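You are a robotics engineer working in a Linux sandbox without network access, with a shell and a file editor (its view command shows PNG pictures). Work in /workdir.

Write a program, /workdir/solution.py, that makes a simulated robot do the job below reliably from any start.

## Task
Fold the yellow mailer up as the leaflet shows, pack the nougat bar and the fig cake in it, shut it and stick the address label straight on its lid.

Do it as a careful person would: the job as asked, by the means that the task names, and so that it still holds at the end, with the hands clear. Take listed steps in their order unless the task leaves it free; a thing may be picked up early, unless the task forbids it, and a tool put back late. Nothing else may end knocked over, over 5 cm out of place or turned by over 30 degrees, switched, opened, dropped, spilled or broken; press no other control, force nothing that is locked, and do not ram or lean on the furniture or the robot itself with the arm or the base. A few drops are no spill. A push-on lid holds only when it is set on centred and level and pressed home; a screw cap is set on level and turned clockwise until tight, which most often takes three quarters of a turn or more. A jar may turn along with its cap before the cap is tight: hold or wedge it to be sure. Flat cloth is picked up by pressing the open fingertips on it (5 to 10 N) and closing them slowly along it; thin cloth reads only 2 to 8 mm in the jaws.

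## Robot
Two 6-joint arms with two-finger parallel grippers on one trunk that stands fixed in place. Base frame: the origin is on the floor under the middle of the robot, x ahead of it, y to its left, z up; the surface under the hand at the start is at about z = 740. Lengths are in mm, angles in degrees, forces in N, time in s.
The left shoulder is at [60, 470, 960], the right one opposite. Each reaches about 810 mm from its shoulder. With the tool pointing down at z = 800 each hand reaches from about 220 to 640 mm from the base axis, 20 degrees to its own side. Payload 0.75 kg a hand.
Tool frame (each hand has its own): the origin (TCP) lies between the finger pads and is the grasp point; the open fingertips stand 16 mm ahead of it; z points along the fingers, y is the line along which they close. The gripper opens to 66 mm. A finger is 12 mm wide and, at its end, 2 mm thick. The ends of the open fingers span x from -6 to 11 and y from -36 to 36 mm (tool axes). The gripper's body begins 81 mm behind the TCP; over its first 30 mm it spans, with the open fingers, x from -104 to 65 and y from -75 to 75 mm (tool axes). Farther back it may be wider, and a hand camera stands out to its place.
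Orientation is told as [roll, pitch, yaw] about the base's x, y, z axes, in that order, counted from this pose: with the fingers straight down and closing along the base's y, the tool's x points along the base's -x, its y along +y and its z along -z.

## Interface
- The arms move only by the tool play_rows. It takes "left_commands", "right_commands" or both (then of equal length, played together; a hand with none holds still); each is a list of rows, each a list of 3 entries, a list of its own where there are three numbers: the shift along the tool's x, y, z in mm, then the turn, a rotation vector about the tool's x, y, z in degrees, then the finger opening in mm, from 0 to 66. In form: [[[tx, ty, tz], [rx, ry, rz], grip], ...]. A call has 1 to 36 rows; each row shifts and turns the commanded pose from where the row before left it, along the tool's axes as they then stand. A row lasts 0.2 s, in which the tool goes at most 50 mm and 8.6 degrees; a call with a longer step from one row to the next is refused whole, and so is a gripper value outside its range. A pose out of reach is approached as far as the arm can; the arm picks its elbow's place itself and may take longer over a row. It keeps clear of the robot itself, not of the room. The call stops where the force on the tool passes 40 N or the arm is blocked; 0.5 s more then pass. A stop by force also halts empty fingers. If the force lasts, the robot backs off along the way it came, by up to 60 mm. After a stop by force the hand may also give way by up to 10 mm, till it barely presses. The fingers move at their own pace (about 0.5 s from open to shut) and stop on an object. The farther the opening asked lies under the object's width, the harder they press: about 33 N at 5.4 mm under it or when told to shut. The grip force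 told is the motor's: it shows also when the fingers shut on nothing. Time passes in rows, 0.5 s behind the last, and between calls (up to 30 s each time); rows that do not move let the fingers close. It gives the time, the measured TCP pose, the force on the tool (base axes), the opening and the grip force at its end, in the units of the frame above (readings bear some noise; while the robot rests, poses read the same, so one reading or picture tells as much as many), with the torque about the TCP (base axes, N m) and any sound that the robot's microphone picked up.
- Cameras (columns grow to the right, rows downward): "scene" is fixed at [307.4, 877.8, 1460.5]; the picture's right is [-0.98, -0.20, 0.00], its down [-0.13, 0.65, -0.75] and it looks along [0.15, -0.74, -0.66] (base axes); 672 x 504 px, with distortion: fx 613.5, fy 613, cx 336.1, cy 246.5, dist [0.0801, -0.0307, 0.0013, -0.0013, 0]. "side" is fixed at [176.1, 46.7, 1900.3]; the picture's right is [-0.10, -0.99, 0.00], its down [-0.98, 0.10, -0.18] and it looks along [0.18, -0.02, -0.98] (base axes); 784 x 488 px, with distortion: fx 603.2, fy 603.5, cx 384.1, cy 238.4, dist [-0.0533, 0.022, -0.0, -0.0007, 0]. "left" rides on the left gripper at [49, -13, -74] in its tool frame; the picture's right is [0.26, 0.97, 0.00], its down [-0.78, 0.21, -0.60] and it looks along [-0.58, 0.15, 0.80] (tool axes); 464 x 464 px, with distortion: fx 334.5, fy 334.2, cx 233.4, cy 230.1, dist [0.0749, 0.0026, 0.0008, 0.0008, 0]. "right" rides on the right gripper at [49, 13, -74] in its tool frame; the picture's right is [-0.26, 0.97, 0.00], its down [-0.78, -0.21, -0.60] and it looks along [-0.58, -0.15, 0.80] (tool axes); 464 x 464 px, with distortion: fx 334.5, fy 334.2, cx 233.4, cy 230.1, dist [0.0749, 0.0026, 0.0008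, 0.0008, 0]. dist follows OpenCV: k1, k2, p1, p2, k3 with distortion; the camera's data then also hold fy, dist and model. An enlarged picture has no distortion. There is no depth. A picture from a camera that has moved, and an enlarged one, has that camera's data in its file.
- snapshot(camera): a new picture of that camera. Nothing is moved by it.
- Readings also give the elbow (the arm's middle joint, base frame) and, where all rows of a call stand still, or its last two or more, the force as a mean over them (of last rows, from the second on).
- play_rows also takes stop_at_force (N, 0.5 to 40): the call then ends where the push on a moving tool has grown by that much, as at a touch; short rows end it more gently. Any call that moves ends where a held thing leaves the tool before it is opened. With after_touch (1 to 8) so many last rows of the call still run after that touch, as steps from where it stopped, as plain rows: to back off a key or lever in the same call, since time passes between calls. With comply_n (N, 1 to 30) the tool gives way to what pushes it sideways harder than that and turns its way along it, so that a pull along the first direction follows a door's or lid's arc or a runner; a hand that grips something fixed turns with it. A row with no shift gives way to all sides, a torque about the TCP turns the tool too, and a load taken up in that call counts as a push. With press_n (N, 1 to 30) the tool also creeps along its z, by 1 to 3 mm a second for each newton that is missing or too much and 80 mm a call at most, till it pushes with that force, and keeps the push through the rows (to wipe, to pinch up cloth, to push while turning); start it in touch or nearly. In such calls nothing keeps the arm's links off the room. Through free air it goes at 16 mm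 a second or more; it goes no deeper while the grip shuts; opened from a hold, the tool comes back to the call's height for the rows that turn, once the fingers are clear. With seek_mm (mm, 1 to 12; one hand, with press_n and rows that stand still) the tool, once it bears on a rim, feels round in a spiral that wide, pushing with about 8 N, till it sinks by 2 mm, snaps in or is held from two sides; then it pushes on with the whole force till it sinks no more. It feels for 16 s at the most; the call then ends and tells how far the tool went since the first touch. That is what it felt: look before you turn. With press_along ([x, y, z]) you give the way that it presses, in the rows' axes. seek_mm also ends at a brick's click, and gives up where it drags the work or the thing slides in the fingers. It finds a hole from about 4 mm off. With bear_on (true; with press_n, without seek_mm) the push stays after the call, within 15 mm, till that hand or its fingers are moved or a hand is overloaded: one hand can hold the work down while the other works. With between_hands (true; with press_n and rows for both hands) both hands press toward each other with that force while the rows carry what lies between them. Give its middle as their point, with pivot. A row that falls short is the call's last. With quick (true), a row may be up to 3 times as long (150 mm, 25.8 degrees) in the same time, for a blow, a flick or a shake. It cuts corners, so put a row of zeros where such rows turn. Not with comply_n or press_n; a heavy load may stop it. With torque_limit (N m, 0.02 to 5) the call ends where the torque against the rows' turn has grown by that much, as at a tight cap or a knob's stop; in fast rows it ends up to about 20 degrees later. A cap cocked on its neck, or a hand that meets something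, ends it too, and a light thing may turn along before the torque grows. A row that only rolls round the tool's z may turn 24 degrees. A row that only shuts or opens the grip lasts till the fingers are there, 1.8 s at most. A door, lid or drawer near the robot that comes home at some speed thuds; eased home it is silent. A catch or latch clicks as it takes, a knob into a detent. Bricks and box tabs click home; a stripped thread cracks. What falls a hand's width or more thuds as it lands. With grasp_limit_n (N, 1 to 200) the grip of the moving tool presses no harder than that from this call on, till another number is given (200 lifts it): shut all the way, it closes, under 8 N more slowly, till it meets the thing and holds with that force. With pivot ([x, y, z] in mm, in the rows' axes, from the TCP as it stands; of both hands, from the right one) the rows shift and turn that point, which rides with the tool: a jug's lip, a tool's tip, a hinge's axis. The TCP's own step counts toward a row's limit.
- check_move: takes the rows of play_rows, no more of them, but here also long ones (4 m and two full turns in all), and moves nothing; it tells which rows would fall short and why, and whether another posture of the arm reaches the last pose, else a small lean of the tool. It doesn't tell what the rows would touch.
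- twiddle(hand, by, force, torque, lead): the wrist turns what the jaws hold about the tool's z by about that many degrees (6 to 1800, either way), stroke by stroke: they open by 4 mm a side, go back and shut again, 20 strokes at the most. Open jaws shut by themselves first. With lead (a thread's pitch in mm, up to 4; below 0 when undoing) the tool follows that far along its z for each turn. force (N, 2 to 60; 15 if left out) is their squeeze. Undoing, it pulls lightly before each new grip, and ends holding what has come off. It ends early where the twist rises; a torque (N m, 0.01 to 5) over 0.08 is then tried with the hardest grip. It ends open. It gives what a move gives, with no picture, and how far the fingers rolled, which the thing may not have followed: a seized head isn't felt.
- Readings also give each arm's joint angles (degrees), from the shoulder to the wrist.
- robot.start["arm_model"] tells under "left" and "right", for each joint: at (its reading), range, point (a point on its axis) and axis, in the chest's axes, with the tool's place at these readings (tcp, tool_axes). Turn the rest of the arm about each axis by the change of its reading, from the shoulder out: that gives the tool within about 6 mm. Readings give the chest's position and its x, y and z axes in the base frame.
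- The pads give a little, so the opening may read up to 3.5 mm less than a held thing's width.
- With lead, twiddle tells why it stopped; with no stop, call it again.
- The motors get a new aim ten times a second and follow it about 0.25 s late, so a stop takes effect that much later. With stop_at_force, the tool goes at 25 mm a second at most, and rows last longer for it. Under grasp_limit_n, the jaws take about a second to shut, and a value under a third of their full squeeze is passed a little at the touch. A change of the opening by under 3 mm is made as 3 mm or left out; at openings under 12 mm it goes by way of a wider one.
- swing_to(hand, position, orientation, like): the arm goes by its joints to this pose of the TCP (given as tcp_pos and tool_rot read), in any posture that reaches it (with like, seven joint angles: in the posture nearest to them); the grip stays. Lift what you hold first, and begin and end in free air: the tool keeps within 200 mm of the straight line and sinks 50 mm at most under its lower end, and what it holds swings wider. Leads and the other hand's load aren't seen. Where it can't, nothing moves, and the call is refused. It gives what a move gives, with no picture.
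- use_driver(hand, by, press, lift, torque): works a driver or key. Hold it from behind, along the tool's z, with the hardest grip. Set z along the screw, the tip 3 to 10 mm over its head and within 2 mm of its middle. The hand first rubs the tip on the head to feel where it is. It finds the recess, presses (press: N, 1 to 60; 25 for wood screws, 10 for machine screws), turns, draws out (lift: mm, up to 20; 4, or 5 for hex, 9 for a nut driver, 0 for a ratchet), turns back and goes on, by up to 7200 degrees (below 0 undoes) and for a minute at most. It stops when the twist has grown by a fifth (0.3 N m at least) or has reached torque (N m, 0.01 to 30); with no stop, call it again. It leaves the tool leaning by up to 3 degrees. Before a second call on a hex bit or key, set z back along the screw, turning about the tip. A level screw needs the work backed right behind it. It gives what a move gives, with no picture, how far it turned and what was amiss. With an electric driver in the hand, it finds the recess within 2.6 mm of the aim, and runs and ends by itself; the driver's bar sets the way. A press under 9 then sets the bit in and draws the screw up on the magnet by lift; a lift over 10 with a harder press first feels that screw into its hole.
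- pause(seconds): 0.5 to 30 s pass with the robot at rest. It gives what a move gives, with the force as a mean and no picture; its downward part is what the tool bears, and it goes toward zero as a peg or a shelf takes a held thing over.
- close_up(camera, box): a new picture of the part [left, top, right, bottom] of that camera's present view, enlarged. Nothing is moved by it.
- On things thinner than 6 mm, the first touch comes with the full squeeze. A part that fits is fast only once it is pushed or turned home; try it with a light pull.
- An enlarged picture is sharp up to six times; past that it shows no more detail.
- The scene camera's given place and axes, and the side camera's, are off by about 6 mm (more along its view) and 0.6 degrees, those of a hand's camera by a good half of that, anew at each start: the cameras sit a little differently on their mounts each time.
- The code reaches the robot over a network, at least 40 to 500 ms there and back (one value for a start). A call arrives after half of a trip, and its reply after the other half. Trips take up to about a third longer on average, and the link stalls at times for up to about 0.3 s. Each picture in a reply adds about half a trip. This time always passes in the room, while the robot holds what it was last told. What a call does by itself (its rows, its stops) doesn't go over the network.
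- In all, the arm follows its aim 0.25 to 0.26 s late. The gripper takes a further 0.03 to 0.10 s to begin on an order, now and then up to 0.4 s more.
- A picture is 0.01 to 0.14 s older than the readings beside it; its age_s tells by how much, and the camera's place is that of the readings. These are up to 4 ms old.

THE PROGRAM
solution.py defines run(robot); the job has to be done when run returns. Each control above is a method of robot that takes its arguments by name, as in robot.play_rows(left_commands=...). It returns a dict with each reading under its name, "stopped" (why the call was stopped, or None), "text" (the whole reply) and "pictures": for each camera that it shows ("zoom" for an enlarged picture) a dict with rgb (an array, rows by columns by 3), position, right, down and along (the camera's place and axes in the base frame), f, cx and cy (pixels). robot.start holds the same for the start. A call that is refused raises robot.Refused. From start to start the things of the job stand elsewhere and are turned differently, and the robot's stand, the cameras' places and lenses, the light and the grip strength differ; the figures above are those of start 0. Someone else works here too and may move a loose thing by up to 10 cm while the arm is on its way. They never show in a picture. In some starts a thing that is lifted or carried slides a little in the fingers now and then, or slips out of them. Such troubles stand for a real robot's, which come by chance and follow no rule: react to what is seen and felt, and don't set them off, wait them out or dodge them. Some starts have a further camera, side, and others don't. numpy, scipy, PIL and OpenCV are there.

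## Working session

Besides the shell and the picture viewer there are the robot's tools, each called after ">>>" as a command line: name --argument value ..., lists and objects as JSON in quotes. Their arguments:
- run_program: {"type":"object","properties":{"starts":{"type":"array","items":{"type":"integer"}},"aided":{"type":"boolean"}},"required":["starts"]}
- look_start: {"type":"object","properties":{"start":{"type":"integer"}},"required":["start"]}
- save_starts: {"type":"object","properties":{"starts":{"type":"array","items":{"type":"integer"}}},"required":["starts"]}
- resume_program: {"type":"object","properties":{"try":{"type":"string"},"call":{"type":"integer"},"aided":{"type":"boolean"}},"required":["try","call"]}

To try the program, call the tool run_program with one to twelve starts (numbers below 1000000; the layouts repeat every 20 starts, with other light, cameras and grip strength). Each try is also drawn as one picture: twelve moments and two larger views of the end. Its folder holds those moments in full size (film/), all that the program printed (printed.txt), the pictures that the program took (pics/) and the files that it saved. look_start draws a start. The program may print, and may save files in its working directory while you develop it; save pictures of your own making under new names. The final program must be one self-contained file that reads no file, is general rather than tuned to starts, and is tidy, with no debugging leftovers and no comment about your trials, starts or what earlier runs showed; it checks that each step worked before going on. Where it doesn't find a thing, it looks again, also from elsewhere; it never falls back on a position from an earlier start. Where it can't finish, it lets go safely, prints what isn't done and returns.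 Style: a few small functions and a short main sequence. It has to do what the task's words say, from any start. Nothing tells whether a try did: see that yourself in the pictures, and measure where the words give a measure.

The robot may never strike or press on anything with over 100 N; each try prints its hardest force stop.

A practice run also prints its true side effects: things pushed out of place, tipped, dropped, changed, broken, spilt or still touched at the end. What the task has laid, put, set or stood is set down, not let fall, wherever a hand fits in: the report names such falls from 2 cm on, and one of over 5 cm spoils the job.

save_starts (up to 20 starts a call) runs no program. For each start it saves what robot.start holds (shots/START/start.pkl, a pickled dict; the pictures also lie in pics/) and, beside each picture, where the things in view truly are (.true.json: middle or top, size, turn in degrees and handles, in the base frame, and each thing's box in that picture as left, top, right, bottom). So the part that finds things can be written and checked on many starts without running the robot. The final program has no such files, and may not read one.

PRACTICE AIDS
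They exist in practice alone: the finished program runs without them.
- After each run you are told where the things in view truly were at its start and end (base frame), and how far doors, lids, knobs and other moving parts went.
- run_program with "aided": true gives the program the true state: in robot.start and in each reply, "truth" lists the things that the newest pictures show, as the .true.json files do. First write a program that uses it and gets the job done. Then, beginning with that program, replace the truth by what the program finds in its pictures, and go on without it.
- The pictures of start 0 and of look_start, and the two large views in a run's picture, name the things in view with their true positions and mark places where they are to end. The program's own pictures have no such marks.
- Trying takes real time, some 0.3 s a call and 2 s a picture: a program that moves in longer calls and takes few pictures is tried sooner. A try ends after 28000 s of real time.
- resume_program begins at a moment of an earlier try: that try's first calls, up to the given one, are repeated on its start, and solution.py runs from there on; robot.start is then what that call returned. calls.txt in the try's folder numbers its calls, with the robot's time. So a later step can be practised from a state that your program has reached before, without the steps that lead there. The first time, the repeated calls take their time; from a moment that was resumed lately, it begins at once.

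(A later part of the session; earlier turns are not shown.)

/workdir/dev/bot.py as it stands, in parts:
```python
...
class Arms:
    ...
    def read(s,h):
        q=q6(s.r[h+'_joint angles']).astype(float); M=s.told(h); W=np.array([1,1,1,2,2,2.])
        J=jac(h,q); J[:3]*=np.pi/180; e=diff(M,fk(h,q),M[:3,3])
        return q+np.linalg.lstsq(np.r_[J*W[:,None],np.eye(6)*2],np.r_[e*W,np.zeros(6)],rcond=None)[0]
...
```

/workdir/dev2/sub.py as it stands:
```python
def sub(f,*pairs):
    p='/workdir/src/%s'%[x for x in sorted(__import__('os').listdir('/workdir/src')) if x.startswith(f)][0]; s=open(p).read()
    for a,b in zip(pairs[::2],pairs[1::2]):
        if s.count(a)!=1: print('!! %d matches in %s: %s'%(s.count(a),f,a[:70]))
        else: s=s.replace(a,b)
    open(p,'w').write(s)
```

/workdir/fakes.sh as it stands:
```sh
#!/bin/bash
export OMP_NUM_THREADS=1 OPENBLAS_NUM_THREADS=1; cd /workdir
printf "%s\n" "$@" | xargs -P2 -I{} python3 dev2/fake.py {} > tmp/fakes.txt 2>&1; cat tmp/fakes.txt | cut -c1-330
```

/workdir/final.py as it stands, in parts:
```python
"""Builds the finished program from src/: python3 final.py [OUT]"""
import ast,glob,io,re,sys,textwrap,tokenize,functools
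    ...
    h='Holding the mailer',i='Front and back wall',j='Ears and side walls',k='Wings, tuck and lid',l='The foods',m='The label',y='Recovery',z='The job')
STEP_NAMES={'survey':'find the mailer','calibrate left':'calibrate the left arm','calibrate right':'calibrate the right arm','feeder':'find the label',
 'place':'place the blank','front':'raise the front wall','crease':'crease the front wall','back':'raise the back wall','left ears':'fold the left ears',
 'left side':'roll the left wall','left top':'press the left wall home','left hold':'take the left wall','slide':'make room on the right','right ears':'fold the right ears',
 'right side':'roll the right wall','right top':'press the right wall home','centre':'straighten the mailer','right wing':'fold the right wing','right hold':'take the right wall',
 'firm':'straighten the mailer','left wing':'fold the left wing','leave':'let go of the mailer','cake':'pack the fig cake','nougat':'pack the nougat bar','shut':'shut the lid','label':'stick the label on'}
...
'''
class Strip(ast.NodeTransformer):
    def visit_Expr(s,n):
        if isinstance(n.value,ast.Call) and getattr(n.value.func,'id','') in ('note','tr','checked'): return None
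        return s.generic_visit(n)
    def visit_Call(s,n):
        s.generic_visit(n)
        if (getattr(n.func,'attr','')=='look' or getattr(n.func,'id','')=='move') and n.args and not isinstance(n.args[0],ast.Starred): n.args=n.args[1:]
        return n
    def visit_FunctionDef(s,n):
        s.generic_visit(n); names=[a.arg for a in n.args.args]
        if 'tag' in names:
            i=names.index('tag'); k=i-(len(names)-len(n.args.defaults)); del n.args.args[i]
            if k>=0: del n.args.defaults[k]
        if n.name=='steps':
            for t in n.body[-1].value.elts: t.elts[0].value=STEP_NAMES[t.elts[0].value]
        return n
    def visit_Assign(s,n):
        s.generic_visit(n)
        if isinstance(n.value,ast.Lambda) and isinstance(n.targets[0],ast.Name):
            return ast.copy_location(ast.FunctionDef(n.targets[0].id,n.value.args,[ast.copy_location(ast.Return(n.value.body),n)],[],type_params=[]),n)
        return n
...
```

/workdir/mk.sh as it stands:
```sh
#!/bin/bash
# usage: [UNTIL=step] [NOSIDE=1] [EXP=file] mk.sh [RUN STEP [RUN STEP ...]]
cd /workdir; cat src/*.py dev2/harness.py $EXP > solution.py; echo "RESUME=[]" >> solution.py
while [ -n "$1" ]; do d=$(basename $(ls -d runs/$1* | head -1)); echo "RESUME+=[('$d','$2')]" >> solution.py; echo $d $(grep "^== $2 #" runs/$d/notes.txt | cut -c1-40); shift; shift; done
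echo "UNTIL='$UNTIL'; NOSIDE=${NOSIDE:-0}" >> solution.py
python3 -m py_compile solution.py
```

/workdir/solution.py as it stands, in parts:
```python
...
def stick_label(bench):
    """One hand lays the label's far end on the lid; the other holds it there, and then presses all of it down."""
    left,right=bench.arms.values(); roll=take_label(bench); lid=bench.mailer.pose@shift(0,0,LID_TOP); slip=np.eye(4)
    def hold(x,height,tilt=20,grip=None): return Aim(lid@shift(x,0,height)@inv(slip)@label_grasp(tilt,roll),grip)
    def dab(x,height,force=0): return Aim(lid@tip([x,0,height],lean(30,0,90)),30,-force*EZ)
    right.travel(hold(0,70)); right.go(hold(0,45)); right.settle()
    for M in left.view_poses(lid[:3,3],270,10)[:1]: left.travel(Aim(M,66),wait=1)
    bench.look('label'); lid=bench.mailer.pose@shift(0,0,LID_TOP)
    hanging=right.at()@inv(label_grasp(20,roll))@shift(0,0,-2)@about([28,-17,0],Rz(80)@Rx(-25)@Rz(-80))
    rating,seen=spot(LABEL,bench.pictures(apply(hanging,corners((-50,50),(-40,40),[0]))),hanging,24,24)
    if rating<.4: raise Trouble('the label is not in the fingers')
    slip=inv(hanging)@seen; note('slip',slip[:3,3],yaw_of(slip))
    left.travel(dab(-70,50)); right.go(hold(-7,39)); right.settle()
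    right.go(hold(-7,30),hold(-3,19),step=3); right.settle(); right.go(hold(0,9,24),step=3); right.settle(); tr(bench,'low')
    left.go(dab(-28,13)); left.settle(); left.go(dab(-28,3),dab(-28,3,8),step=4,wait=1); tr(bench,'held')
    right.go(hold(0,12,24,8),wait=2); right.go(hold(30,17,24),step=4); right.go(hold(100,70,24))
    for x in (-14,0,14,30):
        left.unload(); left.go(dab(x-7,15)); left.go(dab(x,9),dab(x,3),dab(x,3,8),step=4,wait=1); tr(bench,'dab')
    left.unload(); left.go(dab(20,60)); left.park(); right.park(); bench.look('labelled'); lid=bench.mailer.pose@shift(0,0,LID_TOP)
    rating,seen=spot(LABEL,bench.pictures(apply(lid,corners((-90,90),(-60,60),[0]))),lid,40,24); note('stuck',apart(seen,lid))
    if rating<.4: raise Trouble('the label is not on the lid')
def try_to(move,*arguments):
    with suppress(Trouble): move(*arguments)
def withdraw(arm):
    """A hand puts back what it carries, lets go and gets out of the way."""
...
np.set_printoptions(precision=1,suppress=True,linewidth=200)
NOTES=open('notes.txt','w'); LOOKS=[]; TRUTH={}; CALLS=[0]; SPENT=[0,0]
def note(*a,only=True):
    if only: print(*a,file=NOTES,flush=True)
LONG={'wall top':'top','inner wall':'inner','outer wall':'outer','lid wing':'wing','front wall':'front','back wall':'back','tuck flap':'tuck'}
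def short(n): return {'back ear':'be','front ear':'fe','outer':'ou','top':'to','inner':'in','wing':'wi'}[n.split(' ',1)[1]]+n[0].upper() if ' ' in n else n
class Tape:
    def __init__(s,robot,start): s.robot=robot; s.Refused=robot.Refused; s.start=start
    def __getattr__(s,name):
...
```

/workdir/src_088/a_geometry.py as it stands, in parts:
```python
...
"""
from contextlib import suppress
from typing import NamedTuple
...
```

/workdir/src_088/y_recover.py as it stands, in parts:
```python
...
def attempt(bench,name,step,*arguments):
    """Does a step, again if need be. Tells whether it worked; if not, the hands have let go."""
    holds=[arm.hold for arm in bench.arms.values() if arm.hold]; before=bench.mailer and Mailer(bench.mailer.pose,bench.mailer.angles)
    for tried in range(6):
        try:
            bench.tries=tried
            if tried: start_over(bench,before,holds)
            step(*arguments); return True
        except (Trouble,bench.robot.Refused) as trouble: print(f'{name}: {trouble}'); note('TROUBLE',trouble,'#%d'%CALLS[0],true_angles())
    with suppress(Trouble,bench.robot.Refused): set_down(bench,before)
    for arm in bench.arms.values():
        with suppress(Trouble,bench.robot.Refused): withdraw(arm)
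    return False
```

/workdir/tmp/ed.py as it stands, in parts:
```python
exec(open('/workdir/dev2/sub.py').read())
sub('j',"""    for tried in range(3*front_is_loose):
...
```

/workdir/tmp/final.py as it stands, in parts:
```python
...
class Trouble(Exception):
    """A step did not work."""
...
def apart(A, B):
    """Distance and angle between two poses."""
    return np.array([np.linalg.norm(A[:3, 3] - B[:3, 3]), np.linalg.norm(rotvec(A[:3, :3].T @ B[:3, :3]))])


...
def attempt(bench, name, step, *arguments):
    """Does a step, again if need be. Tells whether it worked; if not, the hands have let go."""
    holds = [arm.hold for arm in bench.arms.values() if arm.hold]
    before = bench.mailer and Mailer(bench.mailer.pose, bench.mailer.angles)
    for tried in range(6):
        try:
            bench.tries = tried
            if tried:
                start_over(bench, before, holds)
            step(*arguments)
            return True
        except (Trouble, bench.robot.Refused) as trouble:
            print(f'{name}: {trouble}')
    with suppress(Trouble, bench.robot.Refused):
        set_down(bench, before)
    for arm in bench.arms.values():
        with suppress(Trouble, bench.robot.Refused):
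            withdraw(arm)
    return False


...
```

```bash
cd /workdir && sed -i 's/^from contextlib import suppress/from contextlib import suppress\nfrom functools import partial/' src/a_geometry.py && NOSIDE=2 ./mk.sh && timeout 560 ./fakes.sh 10 3 | tail -4; for s in 10 3; do cmp tmp/fake/$s/rows.log tmp/rows_base_$s.log && echo same $s; done
```

```text
3 END end front mailer-leaflet 7#64; crease mailer-leaflet 12#83; crease left-table -5#85; right side right-plate 12#233; label right-feeder 3#431
right ears: the right front ear does not stay folded
right ears: the right front ear does not stay folded
10 END end front mailer-leaflet 6#65; crease mailer-leaflet 10#84; left ears left-nougat bar 7#123; left side left-nougat bar 3#132; left hold right-feeder 5#191; label right-feeder 4#501
same 10
same 3
```

```bash
cd /workdir && cat src/e_arms.py | head -110
```

```text
STIFFNESS=np.array([2.8,3.6,6.5,1.,2.2,.25])  #: N m a degree
SAG=np.array([0,.173,.109,.7,.25,0])  #: degrees for each N m of weight
FRICTION=np.array([.13,.535,.4,.12,.19,.15])  #: degrees by which a joint trails its motor
FRICTION_BY_LOAD=np.array([0,.079,0,0,0,0])  #: further degrees for each N m of weight
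ROW_LIMIT=np.array([49,8.5])  #: longest shift and turn of a row
NO_FORCE=np.zeros(3)
SIGHT=unit([0,-.25,1])  #: a hand camera's line of sight past the fingers
PLATE=np.array([[-200,-700,770],[172,700,845]])  #: corners of the plate that the arms stand on
HAND_POINTS=np.unique(np.concatenate([(piece[:,None]*t+piece*(1-t)).reshape(-1,3) for piece in hand_shape(50) for t in (.25,.5)]).round(),axis=0)
class Aim(NamedTuple):
    """A tool pose, the opening of the fingers (None leaves it) and the force that the tool is to exert there."""
    pose:np.ndarray
    grip:float=None
    force:np.ndarray=NO_FORCE
def rows_between(A,B,grip,count):
    steps=[inv(blend(A,B,i/count))@blend(A,B,(i+1)/count) for i in range(count)]
    return [[step[:3,3].tolist(),rotvec(step[:3,:3]).tolist(),float(np.clip(grip,0,66))] for step in steps]
def box_gap(points,low,high): return np.linalg.norm(np.maximum(np.maximum(low-points,points-high),0),axis=-1).min()
def rod_gap(points,a,b): return np.linalg.norm(points-a-np.outer(np.clip((points-a)@(b-a)/((b-a)@(b-a)),0,1),b-a),axis=1).min()
class Arm:
    """One soft arm. Its motors are led by what friction and the wanted force will take."""
    def __init__(self,bench,hand):
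        self.bench=bench; self.hand=hand; self.grip=self.width(); self.hold=self.picked_at=None; self.forget_aim()
    def forget_aim(self):
        """Takes the joints' readings for their aim."""
        self.sprung=self.joints(); self.bias=self.way=np.zeros(6); self.sent=self.lead(self.sprung,NO_FORCE)
    def restate_aim(self):
        """Tells the motors their aim outright, which after a stop is known only roughly."""
        bench=self.bench; M=forward(self.hand,self.sent); turn=Rotation.from_matrix(M[:3,:3]@TOOL_DOWN).as_euler('xyz',degrees=True)
        with suppress(bench.robot.Refused):
            for _ in range(2):
                bench.reading=bench.robot.swing_to(hand=self.hand,position=M[:3,3].tolist(),orientation=turn.tolist(),like=np.insert(self.sent,2,0).tolist())
                tr(bench,'restated '+self.hand,bench.reading['stopped'])
                if not bench.reading['stopped']: break
    def swing_to_rest(self):
        """Goes to the resting pose by the joints, which works from any posture."""
        self.sent=self.lead(self.solve(self.rest),NO_FORCE); self.restate_aim()
        if apart(self.at(),self.rest)[0]>40: self.forget_aim(); self.restate_aim(); self.park()
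    def joints(self): return told_joints(self.bench.reading,self.hand)
    def width(self): return self.bench.reading[self.hand+'_width']
    def squeeze(self): return self.bench.reading[self.hand+'_gripper_force']
    def at(self):
        """Where the tool is."""
        return self.bench.rig.tool(self.hand,self.joints())
    def aim(self):
        """Where the tool is meant to be."""
        return self.bench.rig.tool(self.hand,self.q)
    def solve(self,M,near=None):
        q=self.bench.rig.joints(self.hand,M,near)
        if not within_limits(q): raise Trouble(f'the {self.hand} hand cannot reach {M[:3,3].round()}')
        return q
    def reaches(self,M):
        q=self.bench.rig.joints(self.hand,M); return within_limits(q,4) and q[2]>28 and q[4]>15 and self.plate_gap(q)>8
    def plate_gap(self,q):
        """Least distance of the gripper from the robot's plate and from the foot of its own arm."""
        points=apply(forward(self.hand,q),HAND_POINTS); top=shoulder(self.hand)
        return min(box_gap(points,*PLATE),rod_gap(points,top-120*EZ,top)-112)
    def lead(self,q,force):
        """What to tell the motors so that the joints get to q and the tool exerts a force."""
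        sprung=q+jacobian(self.hand,q)[:3].T@force/1000/STIFFNESS
        self.way=np.clip(self.way+(sprung-self.sprung)/.25,-1,1); self.q,self.sprung,self.force=q,sprung,force
        return sprung+self.bias+self.lag(self.way)
    def lag(self,way):
        """How far weight and friction keep the joints from what the motors are told, as they turn one way or the other."""
        weight=weight_torques(self.hand,self.q); return way*(FRICTION+FRICTION_BY_LOAD*np.abs(weight))-SAG*weight
    def go(self,*aims,**options): self.bench.go({self:list(aims)},**options)
    def set_grip(self,width,rows=4,**options): self.bench.send({self:[(self.sent,width)]*rows},**options)
    def unload(self):
        """Takes back the force that the tool exerts."""
        self.go(Aim(self.aim()))
    def give_in(self):
        """Stops pushing: the place where the hand has got to becomes its aim."""
        self.q=self.joints(); self.bias=np.zeros(6); self.force=NO_FORCE; self.unload()
    def back_off(self,distance): self.go(Aim(self.aim()@shift(0,0,-distance)))
    def rise(self,height): self.go(Aim(shift(0,0,height)@self.aim()))
    def trim(self):
        """Leads the motors further by half of what the joints still lack."""
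        self.bias=self.bias+(self.q-self.joints())/2
    def settle(self,tries=3):
        """Works off what is left between the tool and its aim."""
        for _ in range(tries):
            if apart(self.at(),self.aim())[0]<1.2: return
            error=self.q-self.joints(); turning=(np.abs(error)>.12)&(error*self.way<=0)
            self.way=np.where(turning,np.sign(error),self.way)
            self.bench.send({self:[(np.where(turning,self.q+self.lag(.85*self.way),self.sent+error),self.grip)]})
    def body(self,q,width):
        """Convex pieces of the gripper and the arm in the base frame."""
        tool=self.bench.rig.tool(self.hand,q); joints=links(self.hand,q)[1]; cube=corners(*[(-23,23)]*3)
        return [apply(tool,piece) for piece in hand_shape(width)]+[np.r_[joints[i]+cube,joints[i+1]+cube] for i in (1,2)]
    def gap(self,q,width,obstacles,floor=TABLE):
        """Least distance of the gripper and the forearm from some points, the table and the robot's own plate."""
        tool=self.bench.rig.tool(self.hand,q); local=apply(inv(tool),obstacles); pieces=hand_shape(width)
        own=apply(tool,np.concatenate(pieces)); joints=links(self.hand,q)[1]
        gaps=[box_gap(local,piece.min(0),piece.max(0)) for piece in pieces]
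        return min(*gaps,rod_gap(obstacles,joints[2],joints[3])-40,own[:,2].min()-floor,self.plate_gap(q))
    def route(self,M,width):
        """Joint angles along the shortest of a few detours to a pose that keeps clear of everything."""
        obstacles=self.bench.obstacles(self); goal=self.solve(M); rig=self.bench.rig; routes=[]
        raised=lambda A:[[]]+[[rig.joints(self.hand,shift(*offset)@A)] for offset in ((0,0,60),(0,0,150),(-50,60*SIDE[self.hand],110))]
        for leave in raised(self.aim()):
            for arrive in raised(M):
                for middle in ([],[self.solve(self.rest)]):
                    keys=[self.q,*leave,*middle,*arrive,goal]
                    if all(map(within_limits,keys[1:])): routes.append(between(keys,[3.5,3.5,4,7,7,8]))
        ends=self.gap(self.q,width,obstacles),self.gap(goal,width,obstacles); best=-np.inf,None
        for path in sorted(routes,key=len):
            ramp=np.arange(len(path)); wanted=np.minimum(np.minimum(ends[0]+3*ramp,ends[1]+3*ramp[::-1])-2,25)
            margin=min(self.gap(q,width,obstacles)-least for q,least in zip(path,wanted))
            if margin>best[0]+2: best=margin,path
            if margin>=0: break
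```

```bash
cd /workdir && grep -h "^stuck" runs/087*/notes.txt runs/088*/notes.txt | cut -c1-90 | tr '\n' ';'; grep -n "def apart" -A3 src/a_geometry.py; cat src/l_goods.py | sed -n 1,62p
```

```text
stuck [1.2 1. ];stuck [1. 1.];stuck [1.9 1. ];stuck [3.8 1.8];stuck [1.1 0.4];stuck [3.6 1.8];stuck [1.4 0.6];stuck [3.6 2. ];stuck [1.5 1.4];stuck [1.  0.6];stuck [1.8 0.6];stuck [1.4 0.8];stuck [3.1 0.6];stuck [5.  0.8];stuck [1. 0.];stuck [3.2 0.4];stuck [2.4 3.6];stuck [1.1 0.8];stuck [2.2 2.2];stuck [5. 3.];stuck [1.8 1. ];stuck [2.9 1. ];stuck [2.2 1.8];48:def apart(A,B):
49-    """Distance and angle between two poses."""
50-    return np.array([np.linalg.norm(A[:3,3]-B[:3,3]),np.linalg.norm(rotvec(A[:3,:3].T@B[:3,:3]))])
51-def between(keys,steps):
class Thing(NamedTuple):
    """Something loose: its size, the height of its top, its colour and the hand on whose side it lies."""
    name:str
    size:tuple
    top:float
    likeness:object
    hand:str
CAKE=Thing('fig cake',(100,50,18),TABLE+18,like_purple,'left')
NOUGAT=Thing('nougat bar',(135,45,17),TABLE+17,like_cream,'left')
LABEL=Thing('address label',(76,50,0),TABLE+75.5,like_paper,'right')
SURE=.65  #: rating from which a thing counts as found
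def spot(thing,cameras,guess,reach,turn=90): return find_block(cameras,thing.size,thing.likeness,guess,reach,turn)
def search_round(bench,thing,y):
    """Rating and pose of a thing's top, as the fixed cameras show it or else the hand's camera from one place after another."""
    arm=bench.arms[thing.hand]; middle=pose([400,y,thing.top],np.eye(3)); area=apply(middle,corners((-240,240),(-240,240),[0]))
    rating,where=spot(thing,[bench.picture(name,area) for name in bench.rig.fixed],middle,240)
    for target in [where[:3,3],*apply(middle,corners((-110,90),(-130,0,130),[0]))]:
        if rating>SURE: break
        for M in arm.view_poses(target,330,0)[:1]:
            arm.travel(Aim(M,66),wait=1); rating,where=spot(thing,[bench.picture(arm.hand)],middle,240)
    return rating,where
def seek(bench,thing):
    """Pose of a thing's top. A food that isn't beside the mailer may have slipped out of the fingers on the way."""
    rating,where=search_round(bench,thing,400*SIDE[thing.hand])
    if rating<=SURE and thing is not LABEL: bench.arms[thing.hand].park(); rating,where=search_round(bench,thing,60)
    if rating<=SURE: raise Trouble(f'the {thing.name} is nowhere to be seen')
    bench.empty|=(np.linalg.norm(VOXELS[...,:2]-where[:2,3],axis=-1)<95)&(VOXELS[...,2]>thing.top)
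    return where
def map_feeder(bench):
    """Marks the feeder behind the label as solid: its dark sides mirror the table, and so may pass for empty space."""
    local=apply(inv(label_pose(seek(bench,LABEL))),VOXELS)
    bench.empty&=~((np.abs(local[...,:2]-[0,57])<60).all(-1)&(local[...,2]<0))
def sight(bench,thing):
    """Pose of a thing's top as the hand's camera has it from close by."""
    arm=bench.arms[thing.hand]; where=seek(bench,thing)
    for M in arm.view_poses(where[:3,3],240,0)[:2]+arm.view_poses(where[:3,3],330,10)[:1]:
        arm.travel(Aim(M,66),wait=1); rating,seen=spot(thing,[bench.picture(arm.hand)],where,120)
        if rating>SURE: return seen
    raise Trouble(f'the {thing.name} is no longer where it was')
def roomiest(arm,choices):
    """From the first list of poses of which the arm reaches any, one with room to spare; else None."""
    obstacles=arm.bench.obstacles(arm)
    for poses in choices:
        reached=[M for M in poses if arm.reaches(M) and arm.reaches(shift(0,0,70)@M)]
        if reached: return max(reached,key=lambda M:min(arm.gap(arm.solve(shift(0,0,40)@M),66,obstacles,0),30)-abs(arm.solve(M)[5])/100)
def rake(arm,thing,where):
    """Draws a food that lies too near the robot out on to the table, with the fingertips behind it."""
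    top=apply(where,corners(*np.outer(thing.size[:2],np.linspace(-.5,.5,21)),[0]))
    for tilt in (27,40):
        for y in where[1,3]+[0,18,-18,34,-34]:
            behind=top[np.abs(top[:,1]-y)<14,0].min(initial=260)-16
            def at(x,height): return Aim(tip([behind+x,y,TABLE+height],Ry(tilt)@axes(-EZ,y=EY)),8)
            if behind<240 and arm.reaches(at(0,10).pose) and arm.reaches(at(0,25).pose):
                arm.travel(at(25,70)); arm.go(at(4,32),step=12); arm.settle()
                return arm.go(at(0,25),at(0,10),at(60,10),at(50,14),at(55,70),step=8)
    raise Trouble(f'the {thing.name} is out of reach')
def check_grip(arm,thing):
    if abs(arm.width()-thing.size[1]+1)>5: raise Trouble(f'the {thing.name} is not in the fingers')
def grip_food(bench,thing,depth):
    """Shuts the fingers softly on a food's long sides, upright if there is room. Gives the tool's pose, or None if it has to look again."""
    arm=bench.arms[thing.hand]; where=sight(bench,thing)
    def grasps(pitch,skew): return [where@tip([0,0,-depth],Rz(skew+turn)@Ry(pitch)@axes(-EZ,y=EY)) for turn in (0,180)]
```

```bash
cd /workdir && python3 - <<'E'
exec(open('/workdir/dev2/sub.py').read())
sub('m',"    if rating<.4: raise Trouble('the label is not on the lid')\n","    if rating<.4: raise Trouble('the label is not on the lid')\n    off,askew=apart(seen,lid)\n    if off>10 or askew>7: print(f'The label has stuck {off:.0f} mm off the middle and {askew:.0f} degrees askew; it cannot be moved.')\n")
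s=open('src/y_recover.py').read()
s=s.replace("(Trouble,bench.robot.Refused) as trouble","faults as trouble").replace("suppress(Trouble,bench.robot.Refused)","suppress(*faults)").replace("    for tried in range(6):","    faults=Trouble,ValueError,bench.robot.Refused\n    for tried in range(6):")
open('src/y_recover.py','w').write(s)
s=open('final.py').read()
if 'plain_call' not in s:
    s=s.replace("class Strip(","""_call=ast._Unparser.visit_Call
def plain_call(s,n):
    if len(n.args)==1 and not n.keywords and isinstance(n.args[0],ast.GeneratorExp):
        s.set_precedence(ast._Precedence.ATOM,n.func); s.traverse(n.func); s.traverse(n.args[0])
    else: _call(s,n)
ast._Unparser.visit_Call=plain_call
class Strip(""",1)
    open('final.py','w').write(s)
E
python3 final.py && python3 tmp/lint.py solution.py; grep -n -i "trial\|start \|starts\|earlier\| run \|runs\|debug\|truth\|open(" solution.py | head -20; sed -n '/^class SideRoll/,/^def astride/p' solution.py; sed -n '/^def attempt/,$p' solution.py
```

```text
2587 lines 109141 chars; longest 120
unused globals ['run']
unused attrs set()
439:        start = apply(inv(frame), eye)
443:            met = (panel_at(start + way * t[:, None]) == i) & (t > 0) & (skip != i)
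513:    """The mailer's model fitted to its edges in some pictures; doubt is the spread of the belief it starts from."""
1125:        """Notes as empty the space through which these and the earlier pictures show the table or the flat blank."""
1488:    start = mailer.pose
1489:    where = start if where is None else where
1718:    start = aims(min(before, 60) - 18)[arm].pose
1720:    arm.travel(Aim(shift(0, 0, 75) @ start @ shift(0, 0, -35), 0))
1721:    arm.go(Aim(shift(0, 0, 20) @ start @ shift(0, 0, -15)), Aim(start), step=15)
1808:        start = self.aims(self.keys[0])[end.near]
1988:    start = aim(-20)
2089:    start = straddle(end, keys[0])
class SideRoll:
    """One finger leads the side's flaps up and over the ears, while the other one holds the front wall upright.

    A key gives the three creases' angles; where the finger is on the inner wall; the hand's leans, turn and opening;
    and its push.
    """

    def __init__(self, end):
        self.end = end
        self.bench = end.bench
        self.front_is_loose = end.far.hold.panel == 'back'
        self.sprung = end['top'], end['inner']
        self.keys = []
        self.slip = 0

    def aims(self, key):
        end = self.end
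        end['outer'], top, inner, radius, y, outward, forward, yaw, width, force = key
        end['top'], end['inner'] = np.maximum((top, inner), self.sprung)
        flap = end.panel('inner')
        R = Ry(outward) @ Rx(forward) @ Rz(-yaw) @ axes(-EZ, x=-EY)
        force = max(force, 6 * (end['top'] > top + 15))
        return {end.near: end.aim(tip(apply(flap, [164 + radius, y + self.slip, -1.5]), R, -width / 2),
                                  width, force * flap[:3, 2])}

    def spanning(self, top, inner, radius, y, reach, height, force):
        """The key at which the second finger is so far in front of the first, and at this height."""
        top_now, inner_now = np.maximum((top, inner), self.sprung)
        drop = 61.6 + 6.8 * cos_sin(top_now)[0] + radius * cos_sin(top_now + inner_now)[0] - height
        return (90, top, inner, radius, y, 4, np.degrees(np.arctan2(drop, reach)),
                -92, min(np.hypot(drop, reach), 66), force)

    def move(self, *keys, wait=1):
        self.bench.follow(self.aims, between([*self.keys, *keys], [5, 6, 6, 4, 6, 6, 6, 7, 6, 4]), wait=wait)
        self.keys = keys[-1:]

    def get_behind(self):
        """Gets a finger behind the flaps, whether they lie flat or already stand up a little."""
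        end = self.end
        if end['outer'] < 25:
            self.keys = under_side(end)
            return
        self.keys = [(end['outer'] - 15, *self.sprung, 20, -6, 48, 0, 0, 0, 0)]
        start = self.aims(self.keys[0])[end.near]
        end.near.travel(Aim(shift(0, 0, 30) @ start.pose @ shift(0, 0, -40), 0))
        end.near.go(start, step=15)

    def raise_outer_wall(self):
        end, bench = self.end, self.bench
        self.move('half', (60, 8, 6, 17, -6, 48, 0, 0, 0, 0))
        bench.look(or_else=[end.named(outer=0, top=0, inner=0)])
        if end['outer'] < 40:
            raise Trouble('the side flaps slipped off the finger')
        if self.front_is_loose:
            lean_back_wall(bench, 85)
            bench.look()
        self.move('up', (78, 16, 8, 19, -40, 30, 8, -30, 0, 0), (90, 31, 10, 19, -44, 6, 8, -92, 0, 3))
        for ear in ('front ear', 'back ear'):
            bench.mailer.bend(end.name(ear), 90, 2)
        bench.look()

    def catch_front_wall(self):
        """Reaches over the front wall with the second finger and draws it upright."""
        end, loose = self.end, self.front_is_loose
        self.move('open', self.spanning(32, 10, 18, -44, 66, 68, 3), wait=3)
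        self.move('over', self.spanning(33 if loose else 42, 10, 18, -43, 53, 41, 3))
        end['front'] = 88
        self.move('upright', self.spanning(40 if loose else 54, 11, 17, -34, 29.3, 47, 3))
        if loose:
            self.bench.look(or_else=[{'front': 55}])
            lean_back_wall(self.bench, 86.5)
            if end['front'] < 67:
                raise Trouble('the finger missed the front wall')
            self.slip = np.interp(end['front'], [72, 80, 83, 87, 92], [4, 1.5, 0, 0, -4.5])

    def lay_top(self):
        """Lays the wall's top over the ears, once the front wall stands just right for it."""
        end = self.end
        for _ in range(3):
            self.move('flat', self.spanning(60, 12, 17, -34, 29, 46, 4), self.spanning(88, 12, 16, -34, 28.8, 41.3, 7))
            if not self.front_is_loose:
                break
            end['front'] = 87
            self.bench.look()
            if 82.5 < end['front'] < 90.3:
                break
            self.slip += np.clip(87 - end['front'], -3.5, 3.5)
            self.move('eased', self.spanning(50, 12, 17, -34, 29, 46, 1))
        self.move('locked', self.spanning(98, 18, 18, -34, 29.2, 40, 10))
        self.slip = 0

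    def roll_inner_wall(self):
        """Swings the second finger round behind the outer wall and draws the inner wall down against it."""
        self.move('swung', self.spanning(98, 20, 20, -34, 54, 37, 8), (90, 98, 22, 20, -32, 4, 12, -140, 56, 8),
                  (90, 98, 24, 20, -30, 10, 10, -180, 45, 7))
        self.bench.look()
        lean_back_wall(self.bench, 86)
        self.move('deep', (90, 92, 40, 32, -30, 8, 8, -180, 52, 3), (90, 90, 50, 45, -30, 6, 6, -180, 52, 2))
        self.move('rolled', (90, 88, 72, 46, -28, 3, 4, -180, 27, 1))
        self.move('home', (90, 88, 82, 46, -26, 0, 2, -180, 17, 0))


def roll_side(end):
    roll = SideRoll(end)
    roll.get_behind()
    roll.raise_outer_wall()
    roll.catch_front_wall()
    roll.lay_top()
    roll.roll_inner_wall()


def astride(end, x, height, tilt, width, force=0):
def attempt(bench, name, step, *arguments):
    """Does a step, again if need be. Tells whether it worked; if not, the hands have let go."""
    holds = [arm.hold for arm in bench.arms.values() if arm.hold]
    before = bench.mailer and Mailer(bench.mailer.pose, bench.mailer.angles)
    faults = Trouble, ValueError, bench.robot.Refused
    for tried in range(6):
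        try:
            bench.tries = tried
            if tried:
                start_over(bench, before, holds)
            step(*arguments)
            return True
        except faults as trouble:
            print(f'{name}: {trouble}')
    with suppress(*faults):
        set_down(bench, before)
    for arm in bench.arms.values():
        with suppress(*faults):
            withdraw(arm)
    return False


# ------------------------------------------------------ The job -------------------------------------------------------

def survey(bench):
    """Gets the arms out of the cameras' way and finds the flat blank."""
    for arm in bench.arms.values():
        arm.swing_to_rest()
    bench.find_blank()


def fold_ears(end, farthest):
    """Folds both ears of an end, farther each time till they stay."""
    for wall in ('front', 'back'):
        for extra in (0, 8, 14):
            if end[wall + ' ear'] < 72:
                fold_ear(end, wall, min(farthest + extra, 172))
        if end[wall + ' ear'] < 65:
            raise Trouble(f'the {end.hand} {wall} ear does not stay folded')


def steps(bench):
    left, right = End(bench, 'left'), End(bench, 'right')
    return [
        ('find the mailer', survey, bench),
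        ('calibrate the left arm', bench.calibrate, left.near),
        ('calibrate the right arm', bench.calibrate, right.near),
        ('find the label', map_feeder, bench),
        ('place the blank', place_blank, bench),
        ('raise the front wall', raise_front, left),
        ('crease the front wall', crease_front, left),
        ('raise the back wall', raise_back, right),
        ('fold the left ears', fold_ears, left, 146),
        ('roll the left wall', fold_side, left),
        ('press the left wall home', press_top, left),
        ('take the left wall', take_side, left),
        ('make room on the right', slide_to, bench, 385, 100),
        ('fold the right ears', fold_ears, right, 165),
        ('roll the right wall', fold_side, right),
        ('press the right wall home', press_top, right),
        ('straighten the mailer', slide_to, bench, 395, 90),
        ('fold the right wing', fold_wing, right),
        ('take the right wall', take_side, right),
        ('straighten the mailer', slide_to, bench, 395, 90),
        ('fold the left wing', fold_wing, left),
        ('let go of the mailer', leave_side, right),
        ('pack the fig cake', pack, bench, CAKE, 10, 25.5, 23, 24),
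        ('pack the nougat bar', pack, bench, NOUGAT, 8, -21.5, 26, -8),
        ('shut the lid', shut_lid, left),
        ('stick the label on', stick_label, bench),
    ]


def run(robot):
    bench = Bench(robot)
    job = steps(bench)
    for done, step in enumerate(job):
        if not attempt(bench, *step):
            print('Not done:', ', '.join(name for name, *_ in job[done:]))
            return
    print('The mailer is packed, shut and labelled.')
```

```bash
cd /workdir && grep -n "\bmove(" src/*.py | grep -v "self.move(" | cut -c1-140; sed -i "s/getattr(n.func,'attr','')=='look' or getattr(n.func,'id','')=='move'/getattr(n.func,'attr','') in ('look','move')/" final.py && python3 final.py tmp/final.py && python3 tmp/lint.py tmp/final.py && grep -n "move('\|look('" tmp/final.py
python3 - <<'E'
import re
src=open('/workdir/final.py').read(); i=src.index('STEP_NAMES='); j=src.index("RUN='''")
shim=src[i:j]+'''
CALLS=[0]
def mark(b,name): pass
_attempt=attempt
def attempt(bench,name,*a):
    mark(bench,[k for k,v in STEP_NAMES.items() if v==name][0]); return _attempt(bench,name,*a)
'''
open('/workdir/tmp/shim.py','w').write(shim)
E
cat tmp/final.py tmp/shim.py > solution.py; timeout 560 ./fakes.sh 10 3 | tail -8; for s in 10 3; do cmp tmp/fake/$s/rows.log tmp/rows_base_$s.log && echo same $s; done; python3 final.py
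```

```text
src/j_sides.py:44:    def move(self,tag,*keys,wait=1):
src/y_recover.py:2:    with suppress(Trouble): move(*arguments)
2587 lines 109038 chars; longest 120
unused globals ['run']
unused attrs set()
drawn fig cake
The mailer is packed, shut and labelled.
3 END label front mailer-leaflet 8#0; right side right-plate 11#0; label right-feeder 3#0
The mailer is packed, shut and labelled.
10 END label front mailer-leaflet 8#0; back mailer-nougat bar 8#0; left ears left-nougat bar 6#0; left side left-nougat bar 2#0; right side right-plate 11#0; label right-feeder 4#0
tmp/fake/10/rows.log tmp/rows_base_10.log differ: byte 130, line 2
tmp/fake/3/rows.log tmp/rows_base_3.log differ: byte 130, line 2
2587 lines 109038 chars; longest 120
```

```bash
cd /workdir; for s in 10 3; do cp tmp/fake/$s/rows.log tmp/rows_final_$s.log; done; NOSIDE=0 ./mk.sh; timeout 560 ./fakes.sh 10 3 | tail -3; for s in 10 3; do cmp tmp/fake/$s/rows.log tmp/rows_final_$s.log && echo same $s; done; python3 final.py; cp solution.py tmp/final_089.py; rm -rf src_089; cp -r src src_089; tail -12 solution.py; md5sum solution.py
```

```text
drawn fig cake
3 END end front mailer-leaflet 8#66; right side right-plate 11#258; label right-feeder 3#475
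10 END end front mailer-leaflet 8#63; back mailer-nougat bar 8#107; left ears left-nougat bar 6#132; left side left-nougat bar 2#147; right side right-plate 11#262; label right-feeder 4#468
same 10
same 3
2587 lines 109038 chars; longest 120
        ('stick the label on', stick_label, bench),
    ]


def run(robot):
    bench = Bench(robot)
    job = steps(bench)
    for done, step in enumerate(job):
        if not attempt(bench, *step):
            print('Not done:', ', '.join(name for name, *_ in job[done:]))
            return
    print('The mailer is packed, shut and labelled.')
c54d41a41d46fe8a0b827a2b421a1926  solution.py
```

>>> run_program --starts '[241,242,243,244,247,249,252,253,254,255,256,258]' --aided false

```text
start 241: the program ran to its end; ended at 977 s after 622 calls; force stops 0; side effects: none; picture: runs/089_start241/film.png
truly, at the start (base frame, mm): yellow mailer middle [514.0, -8.0, 741.0], turned 88.0 degrees; nougat bar middle [523.0, 313.0, 748.0], turned -134.0 degrees; yellow mailer inside top [510.0, -8.0, 743.0], turned 88.0 degrees; fig cake middle [381.0, 317.0, 749.0], turned 62.0 degrees; address label middle [394.0, -290.0, 816.0], turned -103.0 degrees; yellow mailer left lid wing middle [335.0, -112.0, 741.0], turned to 0.0 degrees (shut 90.0, open 0.0); yellow mailer lid middle [339.0, -3.0, 741.0], turned to -0.0 degrees (shut 90.0, open 0.0); yellow mailer left back ear middle [424.0, -127.0, 741.0], turned to 0.0 degrees (shut 90.0, open 0.0); yellow mailer tuck flap middle [255.0, -1.0, 741.0], turned to -0.0 degrees (shut 90.0, open 0.0); yellow mailer back wall middle [425.0, -6.0, 741.0], turned to -0.0 degrees (shut 90.0, open 0.0); yellow mailer right lid wing middle [340.0, 105.0, 741.0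], turned to 0.0 degrees (shut 90.0, open 0.0); yellow mailer right back ear middle [430.0, 115.0, 741.0], turned to 0.0 degrees (shut 90.0, open 0.0); yellow mailer left outer wall middle [511.0, -136.0, 741.0], turned to -0.0 degrees (shut 90.0, open 0.0); yellow mailer right inner wall middle [519.0, 185.0, 741.0], turned to 0.0 degrees (shut 90.0, open 0.0); yellow mailer left wall top middle [510.0, -169.0, 741.0], turned to 0.0 degrees (shut 90.0, open 0.0); yellow mailer right wall top middle [518.0, 153.0, 741.0], turned to 0.0 degrees (shut 90.0, open 0.0)
truly, at the end (base frame, mm): yellow mailer middle [407.0, 84.0, 741.0], turned -98.0 degrees; nougat bar middle [385.0, 86.0, 751.0], turned 82.0 degrees; yellow mailer inside top [411.0, 83.0, 743.0], turned -98.0 degrees; fig cake middle [439.0, 77.0, 752.0], turned 82.0 degrees; address label middle [406.0, 81.0, 800.0], turned -95.0 degrees; yellow mailer left wall top middle [420.0, 178.0, 800.0], turned to 92.6 degrees (shut 90.0, open 0.0); yellow mailer left front ear middle [388.0, 183.0, 770.0], turned to 89.5 degrees (shut 90.0, open 0.0); yellow mailer left outer wall middle [421.0, 182.0, 771.0], turned to 89.5 degrees (shut 90.0, open 0.0); yellow mailer left lid wing middle [420.0, 170.0, 776.0], turned to 89.6 degrees (shut 90.0, open 0.0); yellow mailer left inner wall middle [420.0, 174.0, 771.0], turned to 86.7 degrees (shut 90.0, open 0.0); yellow mailer front wall middle [348.0, 92.0, 771.0], turned to 89.3 degrees (shut 90.0, open 0.0); yellow mailer tuck flap middle [352.0, 92.0, 770.0], turned to 88.0 degrees (shut 90.0, open 0.0); label feeder middle [448.0, -303.0, 777.0], turned -102.0 degrees; yellow mailer left back ear middle [453.0, 174.0, 769.0], turned to 89.5 degrees (shut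 90.0, open 0.0); yellow mailer lid middle [408.0, 84.0, 798.0], turned to 91.5 degrees (shut 90.0, open 0.0); yellow mailer back wall middle [465.0, 76.0, 771.0], turned to 90.8 degrees (shut 90.0, open 0.0)
truly, parts that move: yellow mailer left lid wing turns from 90 (shut) to 0 (open) degrees: 0 at the start, 0 to 172 on the way, 89.6 at the end; yellow mailer lid turns from 90 (shut) to 0 (open) degrees: -0 at the start, -3.9 to 91.5 on the way, 91.5 at the end; yellow mailer left back ear turns from 90 (shut) to 0 (open) degrees: 0 at the start, 0 to 149.5 on the way, 89.5 at the end; yellow mailer tuck flap turns from 90 (shut) to 0 (open) degrees: -0 at the start, -1.4 to 114.2 on the way, 88 at the end; yellow mailer back wall turns from 90 (shut) to 0 (open) degrees: -0 at the start, -0 to 105.9 on the way, 90.8 at the end; yellow mailer right lid wing turns from 90 (shut) to 0 (open) degrees: 0 at the start, 0 to 172 on the way, 100.8 at the end; yellow mailer right back ear turns from 90 (shut) to 0 (open) degrees: 0 at the start, 0 to 161.4 on the way, 89.5 at the end; yellow mailer left outer wall turns from 90 (shut) to 0 (open) degrees: -0 at the start, -0 to 90.5 on the way, 89.5 at the end
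The mailer is packed, shut and labelled.

start 242: the program ran to its end; ended at 1034 s after 610 calls; force stops 1, the hardest at 40 N; side effects: none; picture: runs/089_start242/film.png
truly, at the start (base frame, mm): yellow mailer middle [498.0, 14.0, 741.0], turned 91.0 degrees; nougat bar middle [408.0, 324.0, 748.0], turned 156.0 degrees; yellow mailer inside top [494.0, 14.0, 743.0], turned 91.0 degrees; fig cake middle [525.0, 443.0, 749.0], turned 117.0 degrees; address label middle [422.0, -281.0, 816.0], turned -109.0 degrees; yellow mailer right inner wall middle [493.0, 207.0, 741.0], turned to 0.0 degrees (shut 90.0, open 0.0); yellow mailer right wall top middle [494.0, 174.0, 741.0], turned to 0.0 degrees (shut 90.0, open 0.0); yellow mailer right outer wall middle [495.0, 142.0, 741.0], turned to -0.0 degrees (shut 90.0, open 0.0); yellow mailer right back ear middle [408.0, 133.0, 741.0], turned to 0.0 degrees (shut 90.0, open 0.0); yellow mailer right front ear middle [582.0, 137.0, 741.0], turned to -0.0 degrees (shut 90.0, open 0.0); yellow mailer left lid wing middle [324.0, -99.0, 741.0], turned to 0.0 degrees (shut 90.0, open 0.0); yellow mailer lid middle [322.0, 9.0, 741.0], turned to -0.0 degrees (shut 90.0, open 0.0); yellow mailer tuck flap middle [239.0, 7.0, 741.0], turned to -0.0 degrees (shut 90.0, open 0.0); yellow mailer right lid wing middle [319.0, 118.0, 741.0], turned to 0.0 degrees (shut 90.0, open 0.0); yellow mailer left back ear middle [414.0, -110.0, 741.0], turned to 0.0 degrees (shut 90.0, open 0.0); yellow mailer back wall middle [409.0, 11.0, 741.0], turned to -0.0 degrees (shut 90.0, open 0.0)
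truly, at the end (base frame, mm): yellow mailer middle [399.0, 92.0, 741.0], turned -92.0 degrees; nougat bar middle [377.0, 92.0, 751.0], turned -92.0 degrees; yellow mailer inside top [403.0, 92.0, 743.0], turned -92.0 degrees; fig cake middle [429.0, 89.0, 752.0], turned -91.0 degrees; address label middle [399.0, 90.0, 800.0], turned -91.0 degrees; label feeder middle [478.0, -304.0, 777.0], turned -110.0 degrees; yellow mailer left wall top middle [401.0, 187.0, 800.0], turned to 92.9 degrees (shut 90.0, open 0.0); yellow mailer left front ear middle [368.0, 188.0, 770.0], turned to 89.5 degrees (shut 90.0, open 0.0); yellow mailer left outer wall middle [401.0, 190.0, 771.0], turned to 89.5 degrees (shut 90.0, open 0.0); yellow mailer left inner wall middle [401.0, 183.0, 771.0], turned to 86.4 degrees (shut 90.0, open 0.0); yellow mailer left lid wing middle [401.0, 178.0, 776.0], turned to 92.5 degrees (shut 90.0, open 0.0); yellow mailer left back ear middle [434.0, 186.0, 769.0], turned to 89.5 degrees (shut 90.0, open 0.0); yellow mailer front wall middle [339.0, 93.0, 771.0], turned to 89.3 degrees (shut 90.0, open 0.0); yellow mailer tuck flap middle [342.0, 93.0, 770.0], turned to 88.4 degrees (shut 90.0, open 0.0); yellow mailer lid middle [399.0, 92.0, 798.0], turned to 91.2 degrees (shut 90.0, open 0.0)
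truly, parts that move: yellow mailer right inner wall turns from 90 (shut) to 0 (open) degrees: 0 at the start, 0 to 106.8 on the way, 85.4 at the end; yellow mailer right wall top turns from 90 (shut) to 0 (open) degrees: 0 at the start, -0.1 to 99.2 on the way, 93.9 at the end; yellow mailer right outer wall turns from 90 (shut) to 0 (open) degrees: -0 at the start, -0.1 to 90.4 on the way, 89.6 at the end; yellow mailer right back ear turns from 90 (shut) to 0 (open) degrees: 0 at the start, 0 to 162 on the way, 89.5 at the end; yellow mailer right front ear turns from 90 (shut) to 0 (open) degrees: -0 at the start, -6.8 to 157.3 on the way, 89.5 at the end; yellow mailer left lid wing turns from 90 (shut) to 0 (open) degrees: 0 at the start, 0 to 172 on the way, 92.5 at the end; yellow mailer lid turns from 90 (shut) to 0 (open) degrees: -0 at the start, -2.8 to 91.5 on the way, 91.2 at the end; yellow mailer tuck flap turns from 90 (shut) to 0 (open) degrees: -0 at the start, -0 to 111.7 on the way, 88.4 at the end
place the blank: stopped in row 21 (left hand): the force on the tool passed its limit at 40 N (the readings are from after the stop); the commanded pose is now the measured one
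The mailer is packed, shut and labelled.

start 243: the program ran to its end; ended at 1106 s after 636 calls; force stops 0; side effects: none; picture: runs/089_start243/film.png
truly, at the start (base frame, mm): yellow mailer middle [233.0, 138.0, 741.0], turned -81.0 degrees; nougat bar middle [449.0, 485.0, 748.0], turned -53.0 degrees; yellow mailer inside top [237.0, 138.0, 743.0], turned -81.0 degrees; fig cake middle [238.0, 419.0, 749.0], turned -154.0 degrees; address label middle [465.0, -336.0, 816.0], turned -73.0 degrees; yellow mailer right outer wall middle [253.0, 11.0, 741.0], turned to -0.0 degrees (shut 90.0, open 0.0); yellow mailer right back ear middle [338.0, 32.0, 741.0], turned to 0.0 degrees (shut 90.0, open 0.0); yellow mailer right wall top middle [259.0, -21.0, 741.0], turned to 0.0 degrees (shut 90.0, open 0.0); yellow mailer right inner wall middle [264.0, -53.0, 741.0], turned to 0.0 degrees (shut 90.0, open 0.0); yellow mailer back wall middle [320.0, 152.0, 741.0], turned to -0.0 degrees (shut 90.0, open 0.0); yellow mailer right front ear middle [166.0, 4.0, 741.0], turned to -0.0 degrees (shut 90.0, open 0.0); yellow mailer right lid wing middle [425.0, 59.0, 741.0], turned to 0.0 degrees (shut 90.0, open 0.0); yellow mailer front wall middle [146.0, 124.0, 741.0], turned to 0.0 degrees (shut 90.0, open 0.0); yellow mailer lid middle [406.0, 166.0, 741.0], turned to -0.0 degrees (shut 90.0, open 0.0); yellow mailer left back ear middle [299.0, 271.0, 741.0], turned to 0.0 degrees (shut 90.0, open 0.0); yellow mailer left outer wall middle [212.0, 264.0, 741.0], turned to -0.0 degrees (shut 90.0, open 0.0)
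truly, at the end (base frame, mm): yellow mailer middle [393.0, 88.0, 741.0], turned -92.0 degrees; nougat bar middle [371.0, 88.0, 751.0], turned 88.0 degrees; fig cake middle [424.0, 89.0, 752.0], turned -92.0 degrees; address label middle [392.0, 85.0, 800.0], turned -89.0 degrees; yellow mailer left wall top middle [396.0, 183.0, 800.0], turned to 92.8 degrees (shut 90.0, open 0.0); yellow mailer left front ear middle [363.0, 184.0, 770.0], turned to 89.5 degrees (shut 90.0, open 0.0); yellow mailer left outer wall middle [396.0, 187.0, 771.0], turned to 89.5 degrees (shut 90.0, open 0.0); yellow mailer left inner wall middle [396.0, 180.0, 771.0], turned to 86.5 degrees (shut 90.0, open 0.0); yellow mailer left lid wing middle [396.0, 174.0, 776.0], turned to 92.8 degrees (shut 90.0, open 0.0); label feeder middle [521.0, -319.0, 777.0], turned -73.0 degrees; yellow mailer left back ear middle [428.0, 182.0, 769.0], turned to 89.5 degrees (shut 90.0, open 0.0); yellow mailer front wall middle [334.0, 90.0, 771.0], turned to 89.3 degrees (shut 90.0, open 0.0); yellow mailer tuck flap middle [337.0, 90.0, 770.0], turned to 88.2 degrees (shut 90.0, open 0.0); yellow mailer lid middle [394.0, 88.0, 798.0], turned to 91.3 degrees (shut 90.0, open 0.0)
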